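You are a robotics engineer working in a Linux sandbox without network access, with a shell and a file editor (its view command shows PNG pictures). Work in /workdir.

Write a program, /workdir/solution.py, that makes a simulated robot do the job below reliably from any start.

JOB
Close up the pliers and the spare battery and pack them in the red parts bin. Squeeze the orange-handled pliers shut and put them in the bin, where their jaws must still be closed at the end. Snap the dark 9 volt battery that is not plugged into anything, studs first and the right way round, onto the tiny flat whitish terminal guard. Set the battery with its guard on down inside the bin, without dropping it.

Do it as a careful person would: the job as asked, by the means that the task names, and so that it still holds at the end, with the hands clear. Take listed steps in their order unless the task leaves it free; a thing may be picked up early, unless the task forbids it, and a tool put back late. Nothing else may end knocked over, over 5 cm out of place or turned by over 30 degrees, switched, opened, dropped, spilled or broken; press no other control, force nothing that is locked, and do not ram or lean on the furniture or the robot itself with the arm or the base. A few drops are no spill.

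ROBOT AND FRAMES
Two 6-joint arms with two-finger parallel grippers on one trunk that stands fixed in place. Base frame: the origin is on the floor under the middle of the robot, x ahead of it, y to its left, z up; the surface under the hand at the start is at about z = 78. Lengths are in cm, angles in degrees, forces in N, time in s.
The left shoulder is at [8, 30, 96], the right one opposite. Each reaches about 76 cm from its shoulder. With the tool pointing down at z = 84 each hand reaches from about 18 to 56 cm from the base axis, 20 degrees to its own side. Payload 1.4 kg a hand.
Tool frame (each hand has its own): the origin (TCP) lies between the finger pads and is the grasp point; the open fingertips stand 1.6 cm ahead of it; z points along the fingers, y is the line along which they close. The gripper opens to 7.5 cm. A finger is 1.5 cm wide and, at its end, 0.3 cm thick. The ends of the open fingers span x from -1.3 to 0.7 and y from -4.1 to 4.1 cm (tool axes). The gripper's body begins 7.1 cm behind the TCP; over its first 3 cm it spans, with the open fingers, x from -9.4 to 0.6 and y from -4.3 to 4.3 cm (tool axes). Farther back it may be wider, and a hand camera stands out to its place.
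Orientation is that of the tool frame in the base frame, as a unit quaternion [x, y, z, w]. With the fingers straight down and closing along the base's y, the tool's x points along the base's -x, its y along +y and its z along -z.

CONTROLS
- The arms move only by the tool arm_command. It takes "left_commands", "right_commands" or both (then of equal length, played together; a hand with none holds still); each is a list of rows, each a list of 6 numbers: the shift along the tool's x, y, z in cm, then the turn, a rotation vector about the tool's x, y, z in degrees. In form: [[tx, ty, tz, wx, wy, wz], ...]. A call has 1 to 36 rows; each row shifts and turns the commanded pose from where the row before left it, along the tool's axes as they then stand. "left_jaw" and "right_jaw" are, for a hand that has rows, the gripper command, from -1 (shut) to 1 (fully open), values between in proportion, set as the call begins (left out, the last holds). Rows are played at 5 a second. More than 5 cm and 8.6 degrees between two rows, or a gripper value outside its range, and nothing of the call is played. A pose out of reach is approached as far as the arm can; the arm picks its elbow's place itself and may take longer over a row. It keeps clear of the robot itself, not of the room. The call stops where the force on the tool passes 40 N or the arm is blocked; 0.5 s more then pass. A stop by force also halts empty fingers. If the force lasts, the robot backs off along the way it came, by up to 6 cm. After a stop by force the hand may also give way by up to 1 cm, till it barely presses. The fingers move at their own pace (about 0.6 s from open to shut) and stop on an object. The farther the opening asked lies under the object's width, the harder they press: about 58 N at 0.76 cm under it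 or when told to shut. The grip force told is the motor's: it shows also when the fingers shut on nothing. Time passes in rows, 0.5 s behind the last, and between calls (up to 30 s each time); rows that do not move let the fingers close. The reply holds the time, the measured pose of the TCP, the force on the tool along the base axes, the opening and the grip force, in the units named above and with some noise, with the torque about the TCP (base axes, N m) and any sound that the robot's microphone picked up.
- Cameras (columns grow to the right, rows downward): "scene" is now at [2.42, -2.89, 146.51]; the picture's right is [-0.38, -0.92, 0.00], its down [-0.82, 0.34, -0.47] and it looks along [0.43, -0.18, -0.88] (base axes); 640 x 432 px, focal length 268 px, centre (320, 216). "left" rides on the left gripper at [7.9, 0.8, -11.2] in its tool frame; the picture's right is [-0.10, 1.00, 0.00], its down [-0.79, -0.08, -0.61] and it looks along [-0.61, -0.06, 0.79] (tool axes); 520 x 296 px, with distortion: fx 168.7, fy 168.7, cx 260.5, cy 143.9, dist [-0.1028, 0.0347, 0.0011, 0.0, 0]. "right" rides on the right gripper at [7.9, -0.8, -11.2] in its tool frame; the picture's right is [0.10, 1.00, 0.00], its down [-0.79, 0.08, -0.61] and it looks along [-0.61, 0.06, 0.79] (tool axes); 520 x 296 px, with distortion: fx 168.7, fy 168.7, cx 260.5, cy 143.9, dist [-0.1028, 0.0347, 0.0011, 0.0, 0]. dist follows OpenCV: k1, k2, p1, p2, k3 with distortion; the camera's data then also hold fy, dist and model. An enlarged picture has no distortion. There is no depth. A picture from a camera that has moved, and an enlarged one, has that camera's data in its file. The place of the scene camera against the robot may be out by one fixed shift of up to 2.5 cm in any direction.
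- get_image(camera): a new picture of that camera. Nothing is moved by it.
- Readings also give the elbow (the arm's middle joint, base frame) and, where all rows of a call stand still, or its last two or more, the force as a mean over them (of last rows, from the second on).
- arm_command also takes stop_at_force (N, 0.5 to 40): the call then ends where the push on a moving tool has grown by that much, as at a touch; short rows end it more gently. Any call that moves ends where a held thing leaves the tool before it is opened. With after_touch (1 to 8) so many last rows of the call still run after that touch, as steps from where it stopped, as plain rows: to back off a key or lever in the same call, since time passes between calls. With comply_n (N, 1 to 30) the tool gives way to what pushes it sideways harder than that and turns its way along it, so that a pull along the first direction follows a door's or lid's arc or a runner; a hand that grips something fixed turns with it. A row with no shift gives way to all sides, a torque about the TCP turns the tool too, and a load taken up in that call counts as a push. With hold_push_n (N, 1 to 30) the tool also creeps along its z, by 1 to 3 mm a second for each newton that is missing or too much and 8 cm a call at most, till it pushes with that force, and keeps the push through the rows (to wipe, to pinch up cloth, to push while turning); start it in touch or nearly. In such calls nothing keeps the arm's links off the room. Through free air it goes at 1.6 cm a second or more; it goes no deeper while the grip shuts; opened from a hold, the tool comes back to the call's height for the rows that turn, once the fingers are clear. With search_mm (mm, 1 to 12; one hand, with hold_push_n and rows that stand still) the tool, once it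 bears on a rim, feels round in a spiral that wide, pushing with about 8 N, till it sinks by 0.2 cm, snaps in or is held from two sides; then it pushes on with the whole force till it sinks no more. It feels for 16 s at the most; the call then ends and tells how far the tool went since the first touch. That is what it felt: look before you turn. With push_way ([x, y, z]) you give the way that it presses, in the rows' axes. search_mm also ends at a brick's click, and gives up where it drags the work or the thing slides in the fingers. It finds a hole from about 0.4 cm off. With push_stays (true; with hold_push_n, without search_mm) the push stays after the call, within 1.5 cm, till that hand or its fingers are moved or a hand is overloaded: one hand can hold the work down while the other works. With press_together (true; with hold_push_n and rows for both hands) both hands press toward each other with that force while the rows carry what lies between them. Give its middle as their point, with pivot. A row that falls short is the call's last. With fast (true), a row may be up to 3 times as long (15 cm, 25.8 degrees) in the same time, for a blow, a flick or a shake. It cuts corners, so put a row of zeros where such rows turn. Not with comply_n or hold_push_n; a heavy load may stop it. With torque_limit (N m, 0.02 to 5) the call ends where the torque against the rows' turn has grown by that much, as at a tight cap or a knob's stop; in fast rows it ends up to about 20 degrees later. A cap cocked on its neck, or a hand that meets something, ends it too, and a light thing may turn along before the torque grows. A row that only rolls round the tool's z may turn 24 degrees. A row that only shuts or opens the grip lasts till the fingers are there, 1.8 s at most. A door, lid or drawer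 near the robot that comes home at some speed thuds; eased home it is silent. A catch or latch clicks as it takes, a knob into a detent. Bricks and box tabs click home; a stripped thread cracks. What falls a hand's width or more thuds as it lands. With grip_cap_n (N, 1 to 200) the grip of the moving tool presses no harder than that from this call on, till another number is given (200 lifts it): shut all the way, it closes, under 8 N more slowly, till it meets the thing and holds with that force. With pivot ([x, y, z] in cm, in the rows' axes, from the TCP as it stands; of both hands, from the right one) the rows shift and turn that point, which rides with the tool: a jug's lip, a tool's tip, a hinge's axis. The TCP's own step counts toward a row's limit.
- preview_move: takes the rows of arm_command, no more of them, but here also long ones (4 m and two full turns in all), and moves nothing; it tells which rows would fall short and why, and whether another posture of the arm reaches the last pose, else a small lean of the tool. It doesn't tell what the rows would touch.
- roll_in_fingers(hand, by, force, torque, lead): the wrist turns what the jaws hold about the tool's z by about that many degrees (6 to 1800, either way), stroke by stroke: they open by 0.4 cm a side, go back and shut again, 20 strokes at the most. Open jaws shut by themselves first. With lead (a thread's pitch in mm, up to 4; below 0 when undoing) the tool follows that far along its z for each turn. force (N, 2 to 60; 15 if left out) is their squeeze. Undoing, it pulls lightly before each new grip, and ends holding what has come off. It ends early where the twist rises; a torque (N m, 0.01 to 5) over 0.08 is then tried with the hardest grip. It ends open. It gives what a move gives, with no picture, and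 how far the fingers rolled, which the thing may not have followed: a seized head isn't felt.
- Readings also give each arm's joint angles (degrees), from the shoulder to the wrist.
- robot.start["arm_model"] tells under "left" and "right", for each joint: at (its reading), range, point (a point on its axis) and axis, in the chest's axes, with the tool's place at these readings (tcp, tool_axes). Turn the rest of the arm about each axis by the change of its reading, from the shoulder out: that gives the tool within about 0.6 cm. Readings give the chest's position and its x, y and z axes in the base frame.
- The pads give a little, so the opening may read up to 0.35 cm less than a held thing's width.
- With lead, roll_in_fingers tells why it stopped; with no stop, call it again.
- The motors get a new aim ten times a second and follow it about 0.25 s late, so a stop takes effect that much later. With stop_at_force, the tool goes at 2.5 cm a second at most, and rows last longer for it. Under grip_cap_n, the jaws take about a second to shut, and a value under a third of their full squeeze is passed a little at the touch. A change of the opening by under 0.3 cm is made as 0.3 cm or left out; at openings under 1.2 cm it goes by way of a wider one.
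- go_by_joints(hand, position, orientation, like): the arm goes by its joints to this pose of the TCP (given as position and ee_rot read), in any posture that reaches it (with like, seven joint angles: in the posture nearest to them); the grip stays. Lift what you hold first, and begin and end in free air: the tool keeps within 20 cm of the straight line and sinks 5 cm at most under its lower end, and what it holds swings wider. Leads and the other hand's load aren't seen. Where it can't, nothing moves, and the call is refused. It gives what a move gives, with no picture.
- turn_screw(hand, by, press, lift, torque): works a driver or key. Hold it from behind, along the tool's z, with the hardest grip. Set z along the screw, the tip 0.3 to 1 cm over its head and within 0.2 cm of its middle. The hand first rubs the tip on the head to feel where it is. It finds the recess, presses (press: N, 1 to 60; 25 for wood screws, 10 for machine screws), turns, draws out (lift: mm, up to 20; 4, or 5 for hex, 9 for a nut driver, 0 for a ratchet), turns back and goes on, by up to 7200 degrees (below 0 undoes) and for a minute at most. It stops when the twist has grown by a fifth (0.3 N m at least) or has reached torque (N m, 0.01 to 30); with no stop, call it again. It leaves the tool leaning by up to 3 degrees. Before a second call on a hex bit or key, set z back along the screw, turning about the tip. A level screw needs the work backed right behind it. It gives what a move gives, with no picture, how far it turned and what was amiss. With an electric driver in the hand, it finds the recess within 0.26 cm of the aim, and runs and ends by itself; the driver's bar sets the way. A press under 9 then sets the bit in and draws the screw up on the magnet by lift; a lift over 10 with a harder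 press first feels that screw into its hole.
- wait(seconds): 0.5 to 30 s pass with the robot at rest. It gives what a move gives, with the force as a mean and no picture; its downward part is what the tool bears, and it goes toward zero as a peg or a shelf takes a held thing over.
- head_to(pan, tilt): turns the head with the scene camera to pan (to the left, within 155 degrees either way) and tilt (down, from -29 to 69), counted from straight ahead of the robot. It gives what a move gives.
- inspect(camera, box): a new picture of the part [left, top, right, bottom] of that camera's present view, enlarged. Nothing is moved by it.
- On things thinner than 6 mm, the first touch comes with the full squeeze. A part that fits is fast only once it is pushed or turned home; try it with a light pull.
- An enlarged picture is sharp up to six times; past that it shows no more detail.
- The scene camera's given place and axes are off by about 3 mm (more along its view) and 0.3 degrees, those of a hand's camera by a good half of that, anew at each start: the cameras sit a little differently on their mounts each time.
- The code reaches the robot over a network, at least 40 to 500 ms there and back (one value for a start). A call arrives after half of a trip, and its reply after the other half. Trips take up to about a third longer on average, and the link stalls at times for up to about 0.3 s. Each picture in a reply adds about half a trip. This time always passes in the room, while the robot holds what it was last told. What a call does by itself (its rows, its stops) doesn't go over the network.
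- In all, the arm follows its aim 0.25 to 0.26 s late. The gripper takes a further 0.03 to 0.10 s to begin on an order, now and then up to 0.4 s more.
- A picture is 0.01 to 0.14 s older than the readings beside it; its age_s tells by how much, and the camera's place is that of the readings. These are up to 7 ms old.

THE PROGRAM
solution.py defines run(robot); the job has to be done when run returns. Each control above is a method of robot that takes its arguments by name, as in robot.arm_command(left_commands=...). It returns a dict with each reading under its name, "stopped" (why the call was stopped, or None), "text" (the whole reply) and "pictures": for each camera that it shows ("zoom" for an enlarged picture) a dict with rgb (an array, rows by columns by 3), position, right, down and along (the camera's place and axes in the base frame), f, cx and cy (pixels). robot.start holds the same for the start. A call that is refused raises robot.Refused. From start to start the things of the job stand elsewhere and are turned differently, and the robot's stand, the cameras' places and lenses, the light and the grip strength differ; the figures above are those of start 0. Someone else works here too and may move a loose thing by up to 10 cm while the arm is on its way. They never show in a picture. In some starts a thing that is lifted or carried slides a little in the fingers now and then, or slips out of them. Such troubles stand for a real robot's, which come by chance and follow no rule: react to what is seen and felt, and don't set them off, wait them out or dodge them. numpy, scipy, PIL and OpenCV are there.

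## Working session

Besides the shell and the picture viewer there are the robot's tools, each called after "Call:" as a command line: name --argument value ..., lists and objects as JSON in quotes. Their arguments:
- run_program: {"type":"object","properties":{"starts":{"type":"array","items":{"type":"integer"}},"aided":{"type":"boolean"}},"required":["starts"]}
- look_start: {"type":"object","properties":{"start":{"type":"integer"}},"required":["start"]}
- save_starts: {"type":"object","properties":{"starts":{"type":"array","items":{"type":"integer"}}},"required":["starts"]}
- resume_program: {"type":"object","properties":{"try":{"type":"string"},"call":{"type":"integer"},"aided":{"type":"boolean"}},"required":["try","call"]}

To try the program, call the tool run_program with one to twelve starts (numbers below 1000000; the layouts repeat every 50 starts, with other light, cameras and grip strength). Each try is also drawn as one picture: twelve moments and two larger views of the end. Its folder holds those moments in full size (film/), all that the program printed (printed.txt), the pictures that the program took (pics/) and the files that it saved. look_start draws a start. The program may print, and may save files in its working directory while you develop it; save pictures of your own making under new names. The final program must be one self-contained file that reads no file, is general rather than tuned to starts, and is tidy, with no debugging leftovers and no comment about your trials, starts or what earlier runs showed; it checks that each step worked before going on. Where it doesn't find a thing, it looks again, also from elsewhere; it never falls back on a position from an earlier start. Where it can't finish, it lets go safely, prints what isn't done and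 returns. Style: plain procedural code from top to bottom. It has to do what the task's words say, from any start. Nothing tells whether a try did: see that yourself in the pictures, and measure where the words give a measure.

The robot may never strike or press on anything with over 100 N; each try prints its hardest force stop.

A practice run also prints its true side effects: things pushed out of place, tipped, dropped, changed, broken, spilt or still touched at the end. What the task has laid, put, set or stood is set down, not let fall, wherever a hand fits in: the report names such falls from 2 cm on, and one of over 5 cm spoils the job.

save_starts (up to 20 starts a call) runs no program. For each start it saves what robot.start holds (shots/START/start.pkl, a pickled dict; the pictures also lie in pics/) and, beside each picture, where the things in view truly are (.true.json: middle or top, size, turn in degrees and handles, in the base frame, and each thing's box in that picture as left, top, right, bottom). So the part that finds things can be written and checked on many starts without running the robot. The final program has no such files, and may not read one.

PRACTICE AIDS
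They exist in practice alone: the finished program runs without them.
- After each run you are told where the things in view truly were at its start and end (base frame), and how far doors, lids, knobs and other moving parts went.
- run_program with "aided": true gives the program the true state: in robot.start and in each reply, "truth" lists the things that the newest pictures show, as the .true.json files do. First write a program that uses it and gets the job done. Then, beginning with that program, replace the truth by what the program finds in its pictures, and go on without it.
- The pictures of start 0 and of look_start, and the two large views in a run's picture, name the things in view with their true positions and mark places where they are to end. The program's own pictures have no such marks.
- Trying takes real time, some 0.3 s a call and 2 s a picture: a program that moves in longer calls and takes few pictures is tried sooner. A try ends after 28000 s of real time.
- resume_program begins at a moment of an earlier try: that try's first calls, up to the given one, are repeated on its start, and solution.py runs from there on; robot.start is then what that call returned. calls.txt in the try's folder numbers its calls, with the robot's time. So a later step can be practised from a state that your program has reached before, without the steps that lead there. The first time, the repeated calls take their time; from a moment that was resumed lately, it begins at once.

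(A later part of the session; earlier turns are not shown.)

```bash
cd /workdir && cat src/e_look.py src/f_job.py
```

```text
# ---------------------------------------------------------------- looking

def correct(hand, change):
    """Sets the hand's readings right, so that what it saw at some pose comes to lie at change @ pose."""
    shift, angle = difference(reading(hand), change @ tool(hand))
    error[hand] = shift, rotation(angle)
    note({})


def sight_bin(hand, reach=2.5):
    """Sets the hand's readings right by the bin, if its camera shows enough of that."""
    points = apply(things["bin"], bin_shape()["points"])
    if len(outline(whole_view(hand), "bin", things["bin"])[0]) < 90:
        return False
    view = picture(hand, points, reach)
    pose = search(view, "bin", spun("bin", things["bin"], (-4, 0, 4)), reach)[1]
    share, pose = fit(view, "bin", pose, (2, 2, 1, 3, 3, 3), things["bin"])
    share, pose = fit(view, "bin", pose, (2, 2, 1, 3, 3, 3), things["bin"])
    if share > 0.55:
        correct(hand, things["bin"] @ inv(pose))
    return share > 0.55


def look(hand, name, reach=2.5, moved_itself=True):
    """Finds a thing that lies before the hand's camera anew, and sets the hand's height and tilt right by it.

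    Where the thing is not taken to have moved, the rest of the difference is put down to the hand as well.
    """
    view = picture_of(hand, name, reach)
    pose = search(view, name, spun(name, things[name], (-10, -5, 0, 5, 10)), reach)[1]
    share, pose = fit(view, name, pose, (3, 3, 0.6, 1.5, 1.5, 10))
    if name == "pliers":
        share, pose = fit_opening(view, pose, (1, 1, 0.3, 0.5, 0.5, 4))
    if share < 0.55:
        raise Trouble(f"the {name} is not where it was")
    if moved_itself:
        things[name] = levelled(name, pose)
    correct(hand, things[name] @ inv(pose))
    return view


def check_grip():
    """Finds how the carried thing lies in the fingers. Gives how far it has slid."""
    name, hand, before = held["name"], held["hand"], held["pose"]
    view, axes = picture_of(hand, name, 1.0), tool(hand)[:3, [0, 2, 1]]
    spread = 0.5, 0.5, 0.2, 2, 2, 6
    share, pose = fit(view, name, things[name], spread, axes=axes)
    if share < 0.7:
        poses = [turned(things[name], rotation(axes[:, 2] * angle), tool(hand)[:3, 3]) for angle in range(-40, 41, 4)]
        again = fit(view, name, search(view, name, poses, 1.5, axes)[1], spread, axes=axes)
        share, pose = max((share, pose), again, key=lambda trial: trial[0])
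    if share < 0.45:
        raise Trouble(f"the {name} cannot be seen in the fingers")
    held.update(pose=inv(tool(hand)) @ pose, gap=gap_of(hand))
    note({})
    return apart(before, held["pose"])


def survey(*names):
    """Finds the bin and these things from the head, and whatever it misses from the hands."""
    park("left", "right")
    for name in names:
        things.pop(name, None)
    before = things.get("bin")
    view = picture("scene", GRID.reshape(-1, 3))
    for name in ("bin", *names):
        find(view, name)
    if "bin" not in things:
        raise Trouble("the bin cannot be found")
    for name in set(things) - {"bin", *names, held.get("name")}:
        things[name] = things["bin"] @ inv(before) @ things[name]
    for hand in SIDE:
        sight_bin(hand, 6.0)
    for hand in SIDE:
        for name in [name for name in names if name not in things]:
            find(picture(hand, GRID.reshape(-1, 3)), name)
    map_free_table(picture("scene", GRID.reshape(-1, 3)))
    for name in set(names) - set(things):
        raise Trouble(f"the {name} cannot be found")


# ---------------------------------------------------------------- handling

SHUT = 3            # degrees of opening up to which the pliers count as shut


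def close_round(name, hand, grip, width):
    """Brings the open fingers down round a thing and shuts them."""
    park(other_hand(hand))
    set_gap(hand, min(width + PLAY_TO_GRIP, FULL_GAP))
    travel(hand, raised(on_floor(things[name] @ grip), HOVER))
    look(hand, name, moved_itself=sight_bin(hand))
    if rooms(name, things[name][None], [(hand, grip, width, 0)])[0, 0] < -0.3:
        raise Trouble(f"the {name} lies where the {hand} hand has no room")
    settle(hand, raised(on_floor(things[name] @ grip), HOVER - 1))
    look(hand, name, 0.7)
    if lower(hand, on_floor(things[name] @ grip)) > (0.25 if name == "guard" else 0.5):
        rise(hand)
        raise Trouble(f"the fingers did not get down beside the {name}")
    set_gap(hand, 0, 20 if name == "guard" else 200)


def open_and_rise(hand, play):
    held.clear()
    set_gap(hand, min(gap_of(hand) + play, FULL_GAP))
    rise(hand)


def pick_up(name, hand, grip, width):
    close_round(name, hand, grip, width)
    if not 1.2 < gap_of(hand) < width + 0.5:
        open_and_rise(hand, 2 * PLAY_TO_GRIP)
        raise Trouble(f"the fingers did not shut on the {name}")
    pose = inv(tool(hand)) @ things[name]
    pose = squared(pose, (0, 1, 0), apply(pose, grip[:3, 3]))
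    held.update(name=name, hand=hand, gap=gap_of(hand), pose=moved(pose, apply(pose, grip[:3, 3]) * (0, -1, 0)))
    rise(hand)
    check_grip()


def set_down(goal):
    """Lowers the carried thing till it bears on what is under it, lets go and looks whether it has stayed."""
    name, hand = held["name"], held["hand"]
    settle(hand, raised(goal, HOVER) @ inv(held["pose"]))
    if abs(lower(hand, goal @ inv(held["pose"]), beyond=1.0)) > 0.7:
        rise(hand)
        raise Trouble(f"the {name} did not come down where it should")
    things[name] = levelled(name, things[name])
    open_and_rise(hand, PLAY_TO_LEAVE + 0.2 if in_bin(name, goal) else PLAY_TO_GRIP)
    look(hand, name, 1.5)


def bring_over(name, goals, left_out=()):
    """Carries a thing till it hangs over one of the goals, gripping it anew on the way where need be. Gives that goal."""
    for _ in range(12):
        hand, grip, width, goal, final = choose(name, goals(name), left_out)
        if not held:
            pick_up(name, hand, grip, width)
        elif name == "battery" and not state["studs seen"]:
            look_at_studs()
        elif travel(hand, raised(goal, HOVER) @ grip) and check_grip() < 1:
            if final:
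                return goal
            set_down(goal)
    raise Trouble(f"the {name} could not be brought into place")


def look_at_studs():
    """Turns the battery's studs toward the other hand's camera, and its frame so that the small stud lies toward +x."""
    hand = held["hand"]
    eye = whole_view(other_hand(hand))["pose"][:3, 3]
    places = GRID[::8, ::8][state["free"][::8, ::8] > 5]
    poses = frame(dice.choice(places, 20000) + np.outer(dice.uniform(6, 20, 20000), (0, 0, 1)), Rotation.random(20000, dice).as_matrix())
    rays = poses[:, :3, 3] - eye
    facing = (rays * poses[:, :3, 2]).sum(1) / norm(rays, axis=1)
    q, slack = joints(hand, poses @ inv(held["pose"]))
    cost = norm(rays, axis=1) / 20 - 4 * facing + poses[:, 2, 3] / 10 + abs(q - joints(hand, tool(hand))[0]).max(1) / 60
    good = np.flatnonzero((facing > 0.75) & (slack > 8) & (norm(rays, axis=1) > 25))
    good = good[room_to_pass(hand, poses[good] @ inv(held["pose"])) > AMPLE]
    if not len(good):
        raise Trouble("the battery's studs cannot be turned toward a camera")
    travel(hand, poses[good[cost[good].argmin()]] @ inv(held["pose"]))
    check_grip()
    view = picture_of(other_hand(hand), "battery", 2.5)
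    picture_of("scene", "battery", 2.5)
    state["studs seen"] = True


# ---------------------------------------------------------------- the job

def squeeze_pliers():
    grips = grips_of("jaws")
    worth = enough(rooms("pliers", things["pliers"][None], grips)[:, 0]) - [grip[3] for grip in grips]
    hand, grip, width, _ = grips[worth.argmax()]
    close_round("pliers", hand, grip, width)
    state["opening"] = 0
    open_and_rise(hand, PLAY_TO_GRIP)
    look(hand, "pliers", 1.5)
    if state["opening"] > SHUT:
        raise Trouble("the pliers did not shut")


def pack_pliers():
    if state["opening"] > SHUT:
        squeeze_pliers()
    if held or not in_bin("pliers", things["pliers"]):
        set_down(bring_over("pliers", goals_in_bin))
    if state["opening"] > SHUT or not in_bin("pliers", things["pliers"]):
        raise Trouble("the pliers do not lie shut in the bin")


def goals_on_guard(_):
    return raised(things["guard"], GUARD_TOP + 0.2)[None], np.full(1, AMPLE), np.zeros(1)


def press(hand, goal):
    """Presses straight down till there is a snap or the push is firm, and takes the push off again."""
    before, depth = link[hand + "_contact_force"][2], 0.0
    while link.get("heard") != "snap" and abs(link[hand + "_contact_force"][2] - before) < 28 and depth < 5.5:
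        height = tool(hand)[2, 3] - goal[2, 3]
        command(hand, raised(between(tool(hand), raised(goal, height), 0.7), -0.3))
        depth += 0.3
    for _ in range(round(depth / 0.5)):
        height = tool(hand)[2, 3] - goal[2, 3]
        command(hand, raised(between(tool(hand), raised(goal, height), 0.7), 0.5))


def snap_battery():
    bring_over("battery", goals_on_guard, ("guard",))
    hand, planned = held["hand"], things["guard"]
    find_ring(look(hand, "guard", moved_itself=sight_bin(hand)))
    if apart(planned, things["guard"]) > 8:
        raise Trouble("the guard lies the other way round")
    for height in (2.0, 0.8):
        settle(hand, raised(goals_on_guard("battery")[0][0], height) @ inv(held["pose"]))
        look(hand, "guard", 0.5)
        check_grip()
    goal = goals_on_guard("battery")[0][0] @ inv(held["pose"])
    lower(hand, goal, beyond=1.0)
    picture_of(hand, "battery", 1.0)
    press(hand, goal)
    picture_of(hand, "battery", 1.0)
    rise(hand)
    state["guarded"] = True
    things.pop("guard")
    check_grip()


def pack_battery():
    if held or not in_bin("battery", things["battery"]):
        set_down(bring_over("battery", goals_in_bin))


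def begin(robot):
    link["robot"] = robot
    note(robot.start)
    state.update({"opening": PLIERS_OPEN, "face": 1, "guarded": False, "studs seen": False, "head error": 0.0})
    for hand in SIDE:
        error[hand] = np.zeros(3), np.eye(3)
        cameras[hand] = dict(as_view(robot.start["pictures"][hand], inv(reading(hand))), camera=hand)
    note(robot.head_to(pan=0, tilt=57))
    cameras["scene"] = dict(as_view(robot.get_image(camera="scene")["pictures"]["scene"], np.eye(4)), camera="scene")


def run(robot):
    begin(robot)
    steps = [(pack_pliers, "pliers", "the pliers are not packed shut"), (snap_battery, "guard", "the guard is not on the battery"),
             (pack_battery, "battery", "the battery is not packed")]
    for _ in range(2):
        try:
            survey(*[name for name in ("pliers", "battery", "guard") if name in [step[1] for step in steps] and name != held.get("name")])
            while steps:
                steps[0][0]()
                steps.pop(0)
            break
        except (Trouble, robot.Refused) as trouble:
            print(f"Trouble: {trouble}.")
    park("left", "right")
    print("Not done: " + "; ".join(step[2] for step in steps) + "." if steps else "Done.")
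```

```bash
cd /workdir && cat dev.py && cat views.py && cat off.py && cat t8.py && ls runs
```

```text
# ================================================================ development hooks
import pickle as _pickle, time as _time, copy as _copy, builtins as _b, traceback as _tb
np.set_printoptions(precision=2, suppress=True, linewidth=190)
_LOG = open('log.txt', 'w'); _T = {}; _N = [0]; _C = {}
_NAMES = {'bin': 'red parts bin', 'battery': 'spare 9 volt battery', 'guard': 'battery terminal guard', 'pliers': 'orange combination pliers'}
def log(*a): _b.print(f"[{link.get('clock', 0):.0f}]", *a, file=_LOG, flush=True)
def print(*a): log('PRINT', *a); _b.print(*a)
def _yaw(X): return float(np.degrees(np.arctan2(X[1, 0], X[0, 0])))
def _d(X): return f"{X[:3, 3]} y{_yaw(X):.1f} t{np.degrees(np.arccos(np.clip(X[2, 2], -1, 1))):.1f}"
def _tr(n):
    t = _T.get(_NAMES[n], {}); s = f"{t.get('centre')} y{t.get('yaw')} t{t.get('tilt')}"
    if n == 'pliers' and 'pliers handle' in _T: s += f" pivot {_T['pliers handle'].get('pivot')} open {_T['pliers handle'].get('now')}"
    return s
class _Robot:
    def __init__(s, r): s.r = r; s.start = r.start; s.Refused = r.Refused; s.see(r.start)
    def see(s, reply):
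        for t in reply.get('truth', []): _T[t['name']] = t
        return reply
    def __getattr__(s, k):
        def call(**kw):
            t = _time.time(); r = s.see(getattr(s.r, k)(**kw)); _N[0] += 1
            _C.setdefault(k, []).append(_time.time() - t)
            odd = [l for l in r.get('text', '').split('\n') if not l.startswith(('left_', 'right_', 'clock', 'chest', 'head pan', 'truth')) and k != 'inspect']
            if odd: log('  text', _N[0], ' | '.join(odd)[:300])
            if r.get('stopped') or r.get('heard'): log('  !!', k, _N[0], r.get('stopped'), r.get('heard'))
            return r
        return call
_views = []
def _snapshot(view, tag):
    _views.append({'tag': tag, 'view': {k: v for k, v in view.items() if isinstance(k, str)}, 'things': _copy.deepcopy(things), 'state': {k: v for k, v in state.items() if k != 'free'},
                   'held': _copy.deepcopy(held), 'error': _copy.deepcopy(error), 'T': _copy.deepcopy({k: v for k, v in _T.items() if k in _NAMES.values() or k == 'pliers handle'}),
                   'link': {k: v for k, v in link.items() if k not in ('robot', 'pictures', 'truth', 'arm_model')}, 'call': _N[0]})
_picture = picture
def picture(camera, points, margin=0.0):
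    v = _picture(camera, points, margin); _snapshot(v, camera); v['n'] = len(_views) - 1
    return v
_fit = fit
def fit(view, name, pose, spread, prior=None, axes=ON_TABLE):
    share, out = _fit(view, name, pose, spread, prior, axes)
    if 'n' in view: _views[view['n']].setdefault('fits', []).append((name, share, out, state['opening'], state['guarded']))
    if view['camera'] != 'scene': log(f"   fit #{view.get('n')} {view['camera']} {name} {share:.2f} moved {difference(pose, out)[0]} {difference(pose, out)[1]}")
    return share, out
def _wrap(name, after=None, before=None):
    f = globals()[name]
    def g(*a, **k):
        if before: log(name, before(*a, **k))
        r = f(*a, **k)
        if after: log(name, '->', after(r, *a, **k))
        return r
    globals()[name] = g
_err = lambda h: f"err {error[h][0]} {rotation_vector(error[h][1])}"
_wrap('find', lambda r, v, n: f"{n} {_d(things[n]) if n in things else None} open {state['opening']} head {state['head error']:.2f} TRUE {_tr(n)}")
_wrap('sight_bin', lambda r, h, *a: f"{h} {r} {_err(h)}")
_wrap('look', lambda r, h, n, *a, **k: f"{h} {n} {_d(things[n])} {_err(h)} TRUE {_tr(n)}")
_wrap('check_grip', lambda r: f"slid {r:.2f} gap {held['gap']} in tool {held['pose'][:3, 3]} now {_d(things[held['name']])} TRUE {_tr(held['name'])}")
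_wrap('route', lambda r, h, g: f"{h} to {g[:3, 3]} q {joints(h, g)[0][0].round()} least {r[1]:.2f} top {r[0][:, 2, 3].max():.0f} call {_N[0]}")
_wrap('lower', lambda r, h, g, *a, **k: f"{h} height {r:.2f} off {difference(g, tool(h))[0]} {difference(g, tool(h))[1]} F {link[h + '_contact_force']}")
_wrap('set_gap', lambda r, h, g, *a, **k: f"{h} {g:.1f}: {gap_of(h)} force {link[h + '_gripper_force']}")
_wrap('choose', lambda r, n, *a, **k: f"{n} {r[0]} width {r[2]} grip z {r[1][:3, 2]} goal {_d(r[3])} final {r[4]}")
_command = command
def command(hand, poses):
    try: _command(hand, poses)
    finally:
        if _V[0]: log(f"     c {tool(hand)[:3, 3]} r {difference(_V[1], tool(hand))[1]} F {link[hand + '_contact_force']} gap {gap_of(hand)}")
_V = [0, None]
def _verbose(name):
    f = globals()[name]
    def g(h, goal, *a, **k):
        _V[:] = 1, goal; log(name, 'goal', goal[:3, 3])
        try: return f(h, goal, *a, **k)
        finally: _V[0] = 0
    globals()[name] = g
_verbose('press'); _verbose('lower')
_run = globals().get('run')
def run(robot):
    t0 = _time.time()
    try: (globals().get('experiment') or _run)(_Robot(robot))
    except Exception: log(_tb.format_exc()); _b.print(_tb.format_exc())
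    finally:
        log('END calls', _N[0], 'real', round(_time.time() - t0), 'cpu', round(_time.process_time()), {k: (len(v), round(np.mean(v), 2)) for k, v in _C.items()})
        for n in _NAMES: log('  truth', n, _tr(n))
        _pickle.dump(_views, open('views.pkl', 'wb'))
"""python3 views.py run cols width [indices]  -> v/a.png with the last fit of each picture drawn"""
from off import *
def restore(V):
    things.clear();things.update(V['things']);state.update(V['state']);held.clear();held.update(V['held']);error.update(V['error']);link.update(V['link'])
    return dict(V['view'])
def load(run): return pickle.load(open(f'runs/{run}/views.pkl','rb'))
if __name__=='__main__':
    ims=[]
    for run in sys.argv[1].split(','):
      Vs=load(run)
      for i in [int(a) for a in sys.argv[4:]] or range(len(Vs)):
        if i>=len(Vs):continue
        V=Vs[i];v=restore(V);im=v['rgb'].copy();tag=f"{run[-2:]}#{i} {V['tag']}"
        if V.get('fits'):
            n,sh,X,state['opening'],state['guarded']=max(V['fits'],key=lambda f:f[1]);draw(v,n,X,im);tag+=f" {n} {sh:.2f}"
        cv2.putText(im,tag,(4,22),0,0.7,(0,255,255),2);ims.append(im)
    sheet(ims,int(sys.argv[2]),int(sys.argv[3]))
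"""offline helpers"""
import json,time,pickle,sys
import p
from p import *
np.set_printoptions(precision=1,suppress=True,linewidth=190)
NAMES={'bin':'red parts bin','battery':'spare 9 volt battery','guard':'battery terminal guard'}
def truth_of(T):
    fl=lambda c,y:frame([c[0],c[1],78],turn('z',y))
    W={n:fl(T[k]['centre'],T[k]['yaw']) for n,k in NAMES.items() if k in T}
    if 'pliers handle' in T:W['pliers']=fl(T['pliers handle']['pivot'],T['orange combination pliers']['yaw']+15)
    return W
def truth(s):
    T={}
    for c in ('scene','left','right'):
        for t in json.load(open(f'shots/{s}/pics/000_{c}.true.json'))['things']: T[t['name']]=t
    return truth_of(T)
def reset():
    things.clear();held.clear();state.update({'opening':30,'face':1,'guarded':False,'head error':0.})
    for h in SIDE: error[h]=(np.zeros(3),np.eye(3))
def yaw(X): return np.degrees(np.arctan2(X[1,0],X[0,0]))
def draw(view,name,pose,im=None,col=(0,255,0)):
    im=view['rgb'].copy() if im is None else im
    for u in project(view,outline(view,name,pose)[0]): cv2.circle(im,(int(round(u[0])),int(round(u[1]))),1,col,-1)
    return im
def sheet(ims,cols,w=320,out='v/a.png'):
    ims=[cv2.resize(i,(w,int(w*0.62)),interpolation=cv2.INTER_AREA) for i in ims];ims+=[ims[0]*0]*(-len(ims)%cols)
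    cv2.imwrite(out,np.vstack([np.hstack(ims[i:i+cols]) for i in range(0,len(ims),cols)])[...,::-1])
class Crop:
    def __init__(s,pics):s.pics=pics
    def inspect(s,camera,box):
        c=s.pics[camera];H,W=c['rgb'].shape[:2];k=min(W/(box[2]-box[0]),2.5)
        M=np.array([[k,0,-k*box[0]],[0,k,-k*box[1]]],float)
        return {'pictures':{'zoom':dict(c,rgb=cv2.warpAffine(c['rgb'],M,(int(k*(box[2]-box[0])),int(k*(box[3]-box[1]))),flags=cv2.INTER_CUBIC),f=c['f']*k,cx=k*(c['cx']-box[0]),cy=k*(c['cy']-box[1]))}}
from off import *
def setup(s):
    reset();things.update(truth(s));bx=round((things['battery'][0,3]+2))
    m=(GRID[...,0]>bx-27)&(GRID[...,0]<bx+8)
    state['free']=cv2.distanceTransform(m.astype('u1'),cv2.DIST_L2,5)/4
def desc(X):
    L=inv(things['bin'])@X
    return f"{L[:2,3]} y{yaw(L):.0f} t{np.degrees(np.arccos(min(L[2,2],1))):.0f}"
def bring(name,goals,left_out=()):
    out=''
    for k in range(3):
        t=time.time()
        try:h,g,w,goal,final=choose(name,goals(),left_out)
        except Trouble as e: return out+' FAIL '+str(e)
        G=[(h,g,w,0)]
        here=rooms(name,things[name][None],G)[0,0];there=rooms(name,goal[None],G,left_out,0.7)[0,0]
        own=distance(goal,shape_of(name)['points'],obstacles('left',name,*left_out))[0]
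        out+=f" | {h[0]} w{w} p{np.degrees(np.arccos(-g[2,2])):.0f} {here:.1f}/{there:.1f}/{own:.1f} {desc(goal)} {time.time()-t:.0f}s"
        things[name]=goal
        if final:return out
    return out+' LOOP'
if __name__=='__main__':
  for s in range(int(sys.argv[1]),int(sys.argv[2])):
    setup(s)
    G=grips_of('jaws');r=rooms('pliers',things['pliers'][None],G)[:,0]
    line=f"{s} jaws {r.max():.1f}"
    state['opening']=0
    line+=' P'+bring('pliers',lambda:goals_in_bin('pliers'))
    things['pliers']=levelled('pliers',things['pliers'])
    line+='\n     G %.1f snap %.1f'%(rooms('guard',things['guard'][None],grips_of('guard')).max(),rooms('battery',raised(things['guard'],0.6)[None],grips_of('battery'),('guard',),0).max())
    line+=' S'+bring('battery',lambda:(raised(things['guard'],0.6)[None],np.array([3.]),np.zeros(1)),('guard',))
    things.pop('guard');state['guarded']=True
    line+='\n     B'+bring('battery',lambda:goals_in_bin('battery'))
    print(line,flush=True)
002_start1
004_start0
005_start1
006_start16
006_start8
007_start9
008_start9
009_start9
010_start12
011_start8
012_start2
012_start28
012_start31
012_start6
013_start32
014_start0
014_start7
015_start0
015_start13
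015_start7
```

```bash
cd /workdir && cat x2.py && cat t11.py && grep -v "fit #" runs/014_start7/log.txt | cut -c1-230 | tail -90
```

```text
def experiment(robot):
    begin(robot)
    survey()
    h='right';data=[];B=things['bin']
    def go(X):
        note(robot.go_by_joints(hand=h,position=X[:3,3].tolist(),orientation=Rotation.from_matrix(X[:3,:3]).as_quat().tolist()))
    def rec(tag,X,seen):
        data.append(dict(tag=tag,cmd=X,read=reading(h),q=link[h+'_joint angles'],seen=tool(h) if seen else None,F=link[h+'_contact_force']))
    n=0
    while n<18:
        X=frame((dice.uniform(28,58),dice.uniform(-38,5),dice.uniform(97,104)),turn('x',dice.uniform(-25,25))@turn('y',dice.uniform(-25,10))@pointing(dice.uniform(-100,150),dice.uniform(-10,35)))
        if joints(h,as_seen(h,X))[1][0]<6: continue
        v=dict(cameras[h],pose=X@cameras[h]['pose'])
        u=project(v,apply(B,bin_shape()['points']))
        if ((u>10).all(1)&(u<(510,230)).all(1)).mean()<0.8: continue
        n+=1;go(X);rec('pose',X,sight_bin(h,4.0))
    # open loop up and down at a stretched pose, away from the bin
    error[h]=(np.zeros(3),np.eye(3))
    for q in ([-5,56,40,72,15,-65],[-5,64,25,74,15,-65]):
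        X=tool_poses(h,np.array(q,float))[0];go(X);rec('go',X,False)
        for dz in [-1]*5+[1]*4:
            step=X[:3,:3].T@(0,0,dz);X=raised(X,dz)
            note(robot.arm_command(right_commands=[[*step,0,0,0]]));rec('step',X,False)
    _pickle.dump((data,B,robot.start['arm_model']),open('data.pkl','wb'))
from off import *
np.set_printoptions(precision=2)
reset()
for s in (7,0,13):
    data,B,model=pickle.load(open(f'runs/015_start{s}/data.pkl','rb'));shift=B[:3,3]-truth(s)['bin'][:3,3];print(s,shift)
    for d in data:
        qc=joints('right',d['cmd'])[0][0];qr=joints('right',d['read'])[0][0];qm=np.array(d['q'])[[0,1,3,4,5,6]];qm[4]=90-qm[4]
        if d['tag']=='pose' and s!=13:
            e=difference(d['read'],d['seen']) if d['seen'] is not None else None
            print(qm.round(),'lag',qm-qc, 'err',*( (e[0]-shift,e[1],'tool',e[1]@d['read'][:3,:3]) if e else ()))
        elif d['tag']!='pose' and s==7: print(d['tag'],qm,'lag',qm-qc,'ikdiff',qr-qm,'cart',*difference(d['cmd'],d['read']),d['F'])
[10] find -> bin [53.52 -7.88 78.  ] y0.2 t0.0 open 30 head -0.09 TRUE [55.0, -7.0, 84.2] y0.0 t0
[10] find -> pliers [ 35.   -21.83  78.  ] y-92.0 t0.0 open 30 head -0.09 TRUE [39.0, -17.2, 78.9] y-106.0 t0 pivot [36.6, -20.9, 78.9] open 30.0
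[10] find -> battery [51.52 19.16 78.  ] y-89.8 t0.0 open 30 head -0.09 TRUE [53.0, 20.0, 80.3] y-90.0 t0
[10] find -> guard [42.32  9.86 78.  ] y-62.6 t0.0 open 30 head -0.09 TRUE [44.0, 10.8, 78.3] y-63.0 t0
[10] sight_bin -> left True err [-1.49 -0.61 -0.39] [ 1.03  0.63 -1.07]
[10] sight_bin -> right True err [-1.69 -0.71 -0.22] [ 0.85  2.44 -0.55]
[20] set_gap -> right 5.8: 5.8 force 0.1
[20] route -> right to [ 34.86 -25.79  83.68] q [  7.  14. 121.  44. -11.  99.] least 2.61 top 99 call 19
[30] sight_bin -> right False err [-1.69 -0.71 -0.22] [ 0.85  2.44 -0.55]
[30] look -> right pliers [ 35.   -21.83  78.  ] y-92.0 t0.0 err [-1.43 -1.38 -0.49] [ 0.78  2.43 -1.18] TRUE [39.0, -17.2, 78.9] y-106.0 t0 pivot [36.6, -20.9, 78.9] open 30.0
[32] look -> right pliers [ 34.93 -21.72  78.  ] y-91.7 t0.0 err [-1.44 -1.34 -0.39] [ 0.19  2.29 -1.19] TRUE [39.0, -17.2, 78.9] y-106.0 t0 pivot [36.6, -20.9, 78.9] open 30.0
[32] lower goal [ 34.81 -25.68  79.68]
[33]      c [ 34.89 -25.74  82.27] r [-0.33 -0.29 -0.21] F [-1.8, -0.9, 1.4] gap 5.8
[34]      c [ 34.8  -25.68  81.88] r [-0.32 -0.27 -0.05] F [0.2, -1.3, 2.9] gap 5.8
[34]      c [ 34.75 -25.72  81.28] r [ 0.11  0.45 -0.04] F [3.7, 1.3, 0.8] gap 5.8
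[35]      c [ 34.91 -25.6   80.96] r [ 0.18 -0.1   0.17] F [-0.7, 0.2, 2.3] gap 5.8
[36]      c [ 34.77 -25.59  80.65] r [0.18 0.06 0.16] F [2.1, -0.5, 0.4] gap 5.8
[37]      c [ 34.83 -25.7   80.36] r [ 0.18  0.04 -0.  ] F [-1.5, 0.4, 2.0] gap 5.8
[38]      c [ 34.88 -25.63  80.08] r [ 0.1  -0.02  0.17] F [0.2, 0.2, 1.5] gap 5.8
[38]      c [ 34.76 -25.7   79.86] r [ 0.18  0.04 -0.  ] F [-0.4, 0.1, 2.0] gap 5.8
[39]      c [ 34.7  -25.64  79.67] r [-0.15  0.22  0.07] F [-0.8, -1.1, 1.6] gap 5.8
[39] lower -> right height -0.01 off [-0.11  0.04 -0.01] [-0.15  0.22  0.07] F [-0.8, -1.1, 1.6]
[42] set_gap -> right 0.0: 2.28 force 50.1
[44] set_gap -> right 3.9: 3.88 force 0.1
[48] look -> right pliers [ 34.92 -21.48  78.  ] y-94.9 t0.0 err [-1.45 -1.35 -0.3 ] [ 0.26  2.2  -1.19] TRUE [38.1, -16.3, 78.9] y-94.0 t0 pivot [36.6, -20.5, 78.9] open 0.0
[48] choose -> pliers right width 6.5 grip z [-0.34  0.   -0.94] goal [ 53.74 -12.39  78.78] y-87.9 t8.0 final True
[52] set_gap -> right 7.5: 7.48 force 0.0
[52] route -> right to [ 35.33 -17.9   83.71] q [ 22.  16. 119.  35.  17. -63.] least 2.20 top 86 call 51
[65] sight_bin -> right True err [-1.64 -1.42 -0.01] [-1.69  1.49 -0.91]
[65] look -> right pliers [ 35.09 -21.55  78.  ] y-94.5 t0.0 err [-1.65 -1.44 -0.33] [-1.45  1.44 -0.91] TRUE [38.1, -16.3, 78.9] y-94.0 t0 pivot [36.6, -20.5, 78.9] open 0.0
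[68] look -> right pliers [ 35.14 -21.69  78.  ] y-94.6 t0.0 err [-1.64 -1.44 -0.31] [-1.54  1.48 -0.91] TRUE [38.1, -16.3, 78.9] y-94.0 t0 pivot [36.6, -20.5, 78.9] open 0.0
[68] lower goal [ 35.53 -18.11  79.71]
[69]      c [ 35.62 -18.    82.35] r [-0.08 -0.08  0.08] F [-1.5, 0.5, 1.8] gap 7.48
[70]      c [ 35.71 -17.98  81.88] r [-0.08 -0.23 -0.03] F [0.0, 1.9, 1.5] gap 7.48
[71]      c [ 35.6  -18.11  81.42] r [ 0.19  0.35 -0.1 ] F [-0.7, -0.8, 1.8] gap 7.48
[72]      c [ 35.47 -18.1   80.85] r [0.19 0.27 0.38] F [3.7, 0.3, 1.7] gap 7.48
[72]      c [ 35.54 -18.15  80.68] r [ 0.42 -0.13  0.23] F [-0.3, 0.3, 1.9] gap 7.48
[73]      c [ 35.53 -18.11  80.35] r [ 0.17  0.03 -0.16] F [0.0, -0.7, 3.1] gap 7.48
[74]      c [ 35.53 -18.14  80.18] r [ 0.09 -0.05 -0.17] F [0.6, 0.0, 1.9] gap 7.48
[75]      c [ 35.51 -18.17  79.89] r [ 0.11  0.27 -0.12] F [-3.6, -0.7, 2.4] gap 7.48
[76]      c [ 35.58 -18.04  79.77] r [-0.   -0.    0.09] F [-0.3, -0.5, 2.2] gap 7.48
[76] lower -> right height 0.06 off [0.05 0.08 0.06] [-0.   -0.    0.09] F [-0.3, -0.5, 2.2]
[78] set_gap -> right 0.0: 6.48 force 50.8
[83] check_grip -> slid 1.32 gap 6.48 in tool [ 3.84 -0.23  0.4 ] now [ 35.5  -21.63  81.95] y-91.4 t0.2 TRUE [38.3, -16.1, 82.7] y-91.0 t0 pivot [36.9, -20.4, 82.7] open -0.0
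[83] choose -> pliers right width 6.48 grip z [-0.34  0.02 -0.94] goal [ 53.37 -12.58  78.47] y-87.2 t1.0 final True
[83] route -> right to [53.2  -9.11 84.16] q [ 23.  69.  27.  75.  20. -66.] least 0.38 top 98 call 81
[94] sight_bin -> right True err [-1.96 -1.26 -0.31] [-1.26  1.23 -0.81]
[94] check_grip -> slid 0.09 gap 6.48 in tool [ 3.77 -0.22  0.43] now [ 52.94 -16.3   91.53] y-75.5 t15.1 TRUE [54.5, -10.8, 92.4] y-75.0 t14 pivot [54.4, -15.2, 92.0] open -0.0
[94] route -> right to [53.2  -9.11 84.16] q [ 22.  76.  14.  82.  20. -66.] least 0.33 top 94 call 90
[120] check_grip -> slid 0.22 gap 6.48 in tool [ 3.92 -0.16  0.43] now [ 53.38 -12.63  82.32] y-87.2 t0.7 TRUE [55.5, -7.2, 82.8] y-87.0 t2 pivot [54.5, -11.5, 82.8] open -0.0
[124] lower goal [53.28 -9.06 80.24]
[124]      c [53.28 -9.   84.67] r [ 0.54 -0.53 -0.05] F [0.8, -0.5, -3.3] gap 6.48
[125]      c [53.28 -8.99 84.67] r [ 0.54 -0.53 -0.05] F [0.5, 0.2, -2.1] gap 6.48
[126]      c [53.72 -8.84 85.34] r [ 0.93 -1.94 -0.04] F [-3.9, -2.1, -1.0] gap 6.48
[127]      c [53.5  -8.93 85.68] r [ 0.88 -1.71  0.08] F [-4.6, -2.1, -1.3] gap 6.48
[127] lower -> right height 5.44 off [0.22 0.12 5.44] [ 0.88 -1.71  0.08] F [-4.6, -2.1, -1.3]
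[130] PRINT Trouble: the right hand was held up.
[130] route -> right to [ 34.04 -39.26  98.69] q [-25.  -1. 105.  63.  33. -66.] least 0.33 top 100 call 129
[154] find -> bin [53.52 -7.88 78.  ] y0.1 t0.0 open 0 head -0.09 TRUE [55.0, -7.0, 84.3] y0.0 t0
[154] find -> battery [51.53 19.15 78.  ] y-89.9 t0.0 open 0 head -0.09 TRUE [53.0, 20.0, 80.3] y-90.0 t0
[154] find -> guard [42.33  9.87 78.  ] y-62.8 t0.0 open 0 head -0.09 TRUE [44.0, 10.8, 78.3] y-63.0 t0
[154] sight_bin -> left True err [-1.46 -0.56 -0.43] [ 1.01  0.64 -0.98]
[154] sight_bin -> right True err [-2.01 -0.29 -0.21] [ 0.3   2.14 -1.29]
[154] choose -> pliers right width 6.48 grip z [-0.35  0.01 -0.94] goal [ 53.99 -12.52  78.42] y-84.4 t0.5 final True
[154] route -> right to [53.69 -9.   84.19] q [ 22.  71.  24.  77.  18. -71.] least 0.44 top 99 call 156
[168] sight_bin -> right True err [-1.75 -1.46 -0.15] [-0.27  2.27 -1.55]
[168] check_grip -> slid 0.32 gap 6.48 in tool [ 3.94 -0.24  0.36] now [ 54.63 -19.06  90.38] y-77.6 t12.2 TRUE [56.2, -13.1, 90.4] y-76.0 t13 pivot [56.0, -17.5, 90.9] open -0.0
[168] route -> right to [53.69 -9.   84.19] q [ 23.  71.  23.  76.  19. -70.] least 0.39 top 95 call 164
[197] check_grip -> slid 0.11 gap 6.48 in tool [ 3.86 -0.26  0.29] now [ 54.02 -12.43  82.5 ] y-84.2 t0.4 TRUE [55.9, -6.9, 82.8] y-83.0 t1 pivot [55.1, -11.3, 82.8] open -0.0
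[200] lower goal [53.58 -9.01 80.02]
[201]      c [53.79 -8.97 84.66] r [ 0.05 -0.65 -0.09] F [4.4, 0.8, -0.4] gap 6.48
[202]      c [53.64 -9.02 84.4 ] r [-0.12 -0.15 -0.08] F [-3.6, -1.6, -2.6] gap 6.48
[203]      c [53.47 -9.13 83.23] r [-0.21  0.59 -0.11] F [-6.4, -3.0, -3.7] gap 6.48
[204]      c [53.45 -8.98 82.44] r [-0.13  0.48  0.03] F [-9.2, -4.1, -3.5] gap 6.48
[204]      c [53.63 -8.94 81.89] r [-0.04  0.09 -0.04] F [15.5, 5.9, -3.4] gap 6.48
[205]      c [53.47 -8.96 81.09] r [-0.13  0.48  0.03] F [15.0, 5.1, -3.9] gap 6.48
[206]      c [53.46 -8.93 80.8 ] r [0.11 0.41 0.01] F [4.5, 0.4, -3.4] gap 6.48
[207]      c [53.64 -8.94 80.8 ] r [ 0.31 -0.42  0.03] F [12.7, 5.1, -2.4] gap 6.48
[208]      c [53.6  -8.92 80.75] r [ 0.31 -0.42  0.03] F [2.9, 1.2, -3.4] gap 6.48
[209]      c [53.68 -8.93 81.19] r [ 0.37 -0.48 -0.07] F [0.9, -0.1, -2.4] gap 6.48
[209]      c [53.68 -8.92 82.2 ] r [ 0.47 -0.61  0.16] F [-6.7, -2.5, -3.5] gap 6.48
[209] lower -> right height 2.18 off [0.1  0.08 2.18] [ 0.47 -0.61  0.16] F [-6.7, -2.5, -3.5]
[214] PRINT Trouble: the pliers did not come down where it should.
[214] route -> right to [ 34.25 -39.46  98.85] q [-25.  -1. 105.  63.  33. -66.] least 1.97 top 101 call 214
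[229] PRINT Not done: the pliers are not packed shut; the guard is not on the battery; the battery is not packed.
[229] END calls 226 real 467 cpu 18
[229]   truth bin [55.0, -7.0, 84.3] y0.0 t0
[229]   truth battery [53.0, 20.0, 80.3] y-90.0 t0
[229]   truth guard [44.0, 10.8, 78.3] y-63.0 t0
[229]   truth pliers [37.5, -37.5, 97.7] y-132.0 t14 pivot [33.8, -39.7, 96.7] open -0.0
```

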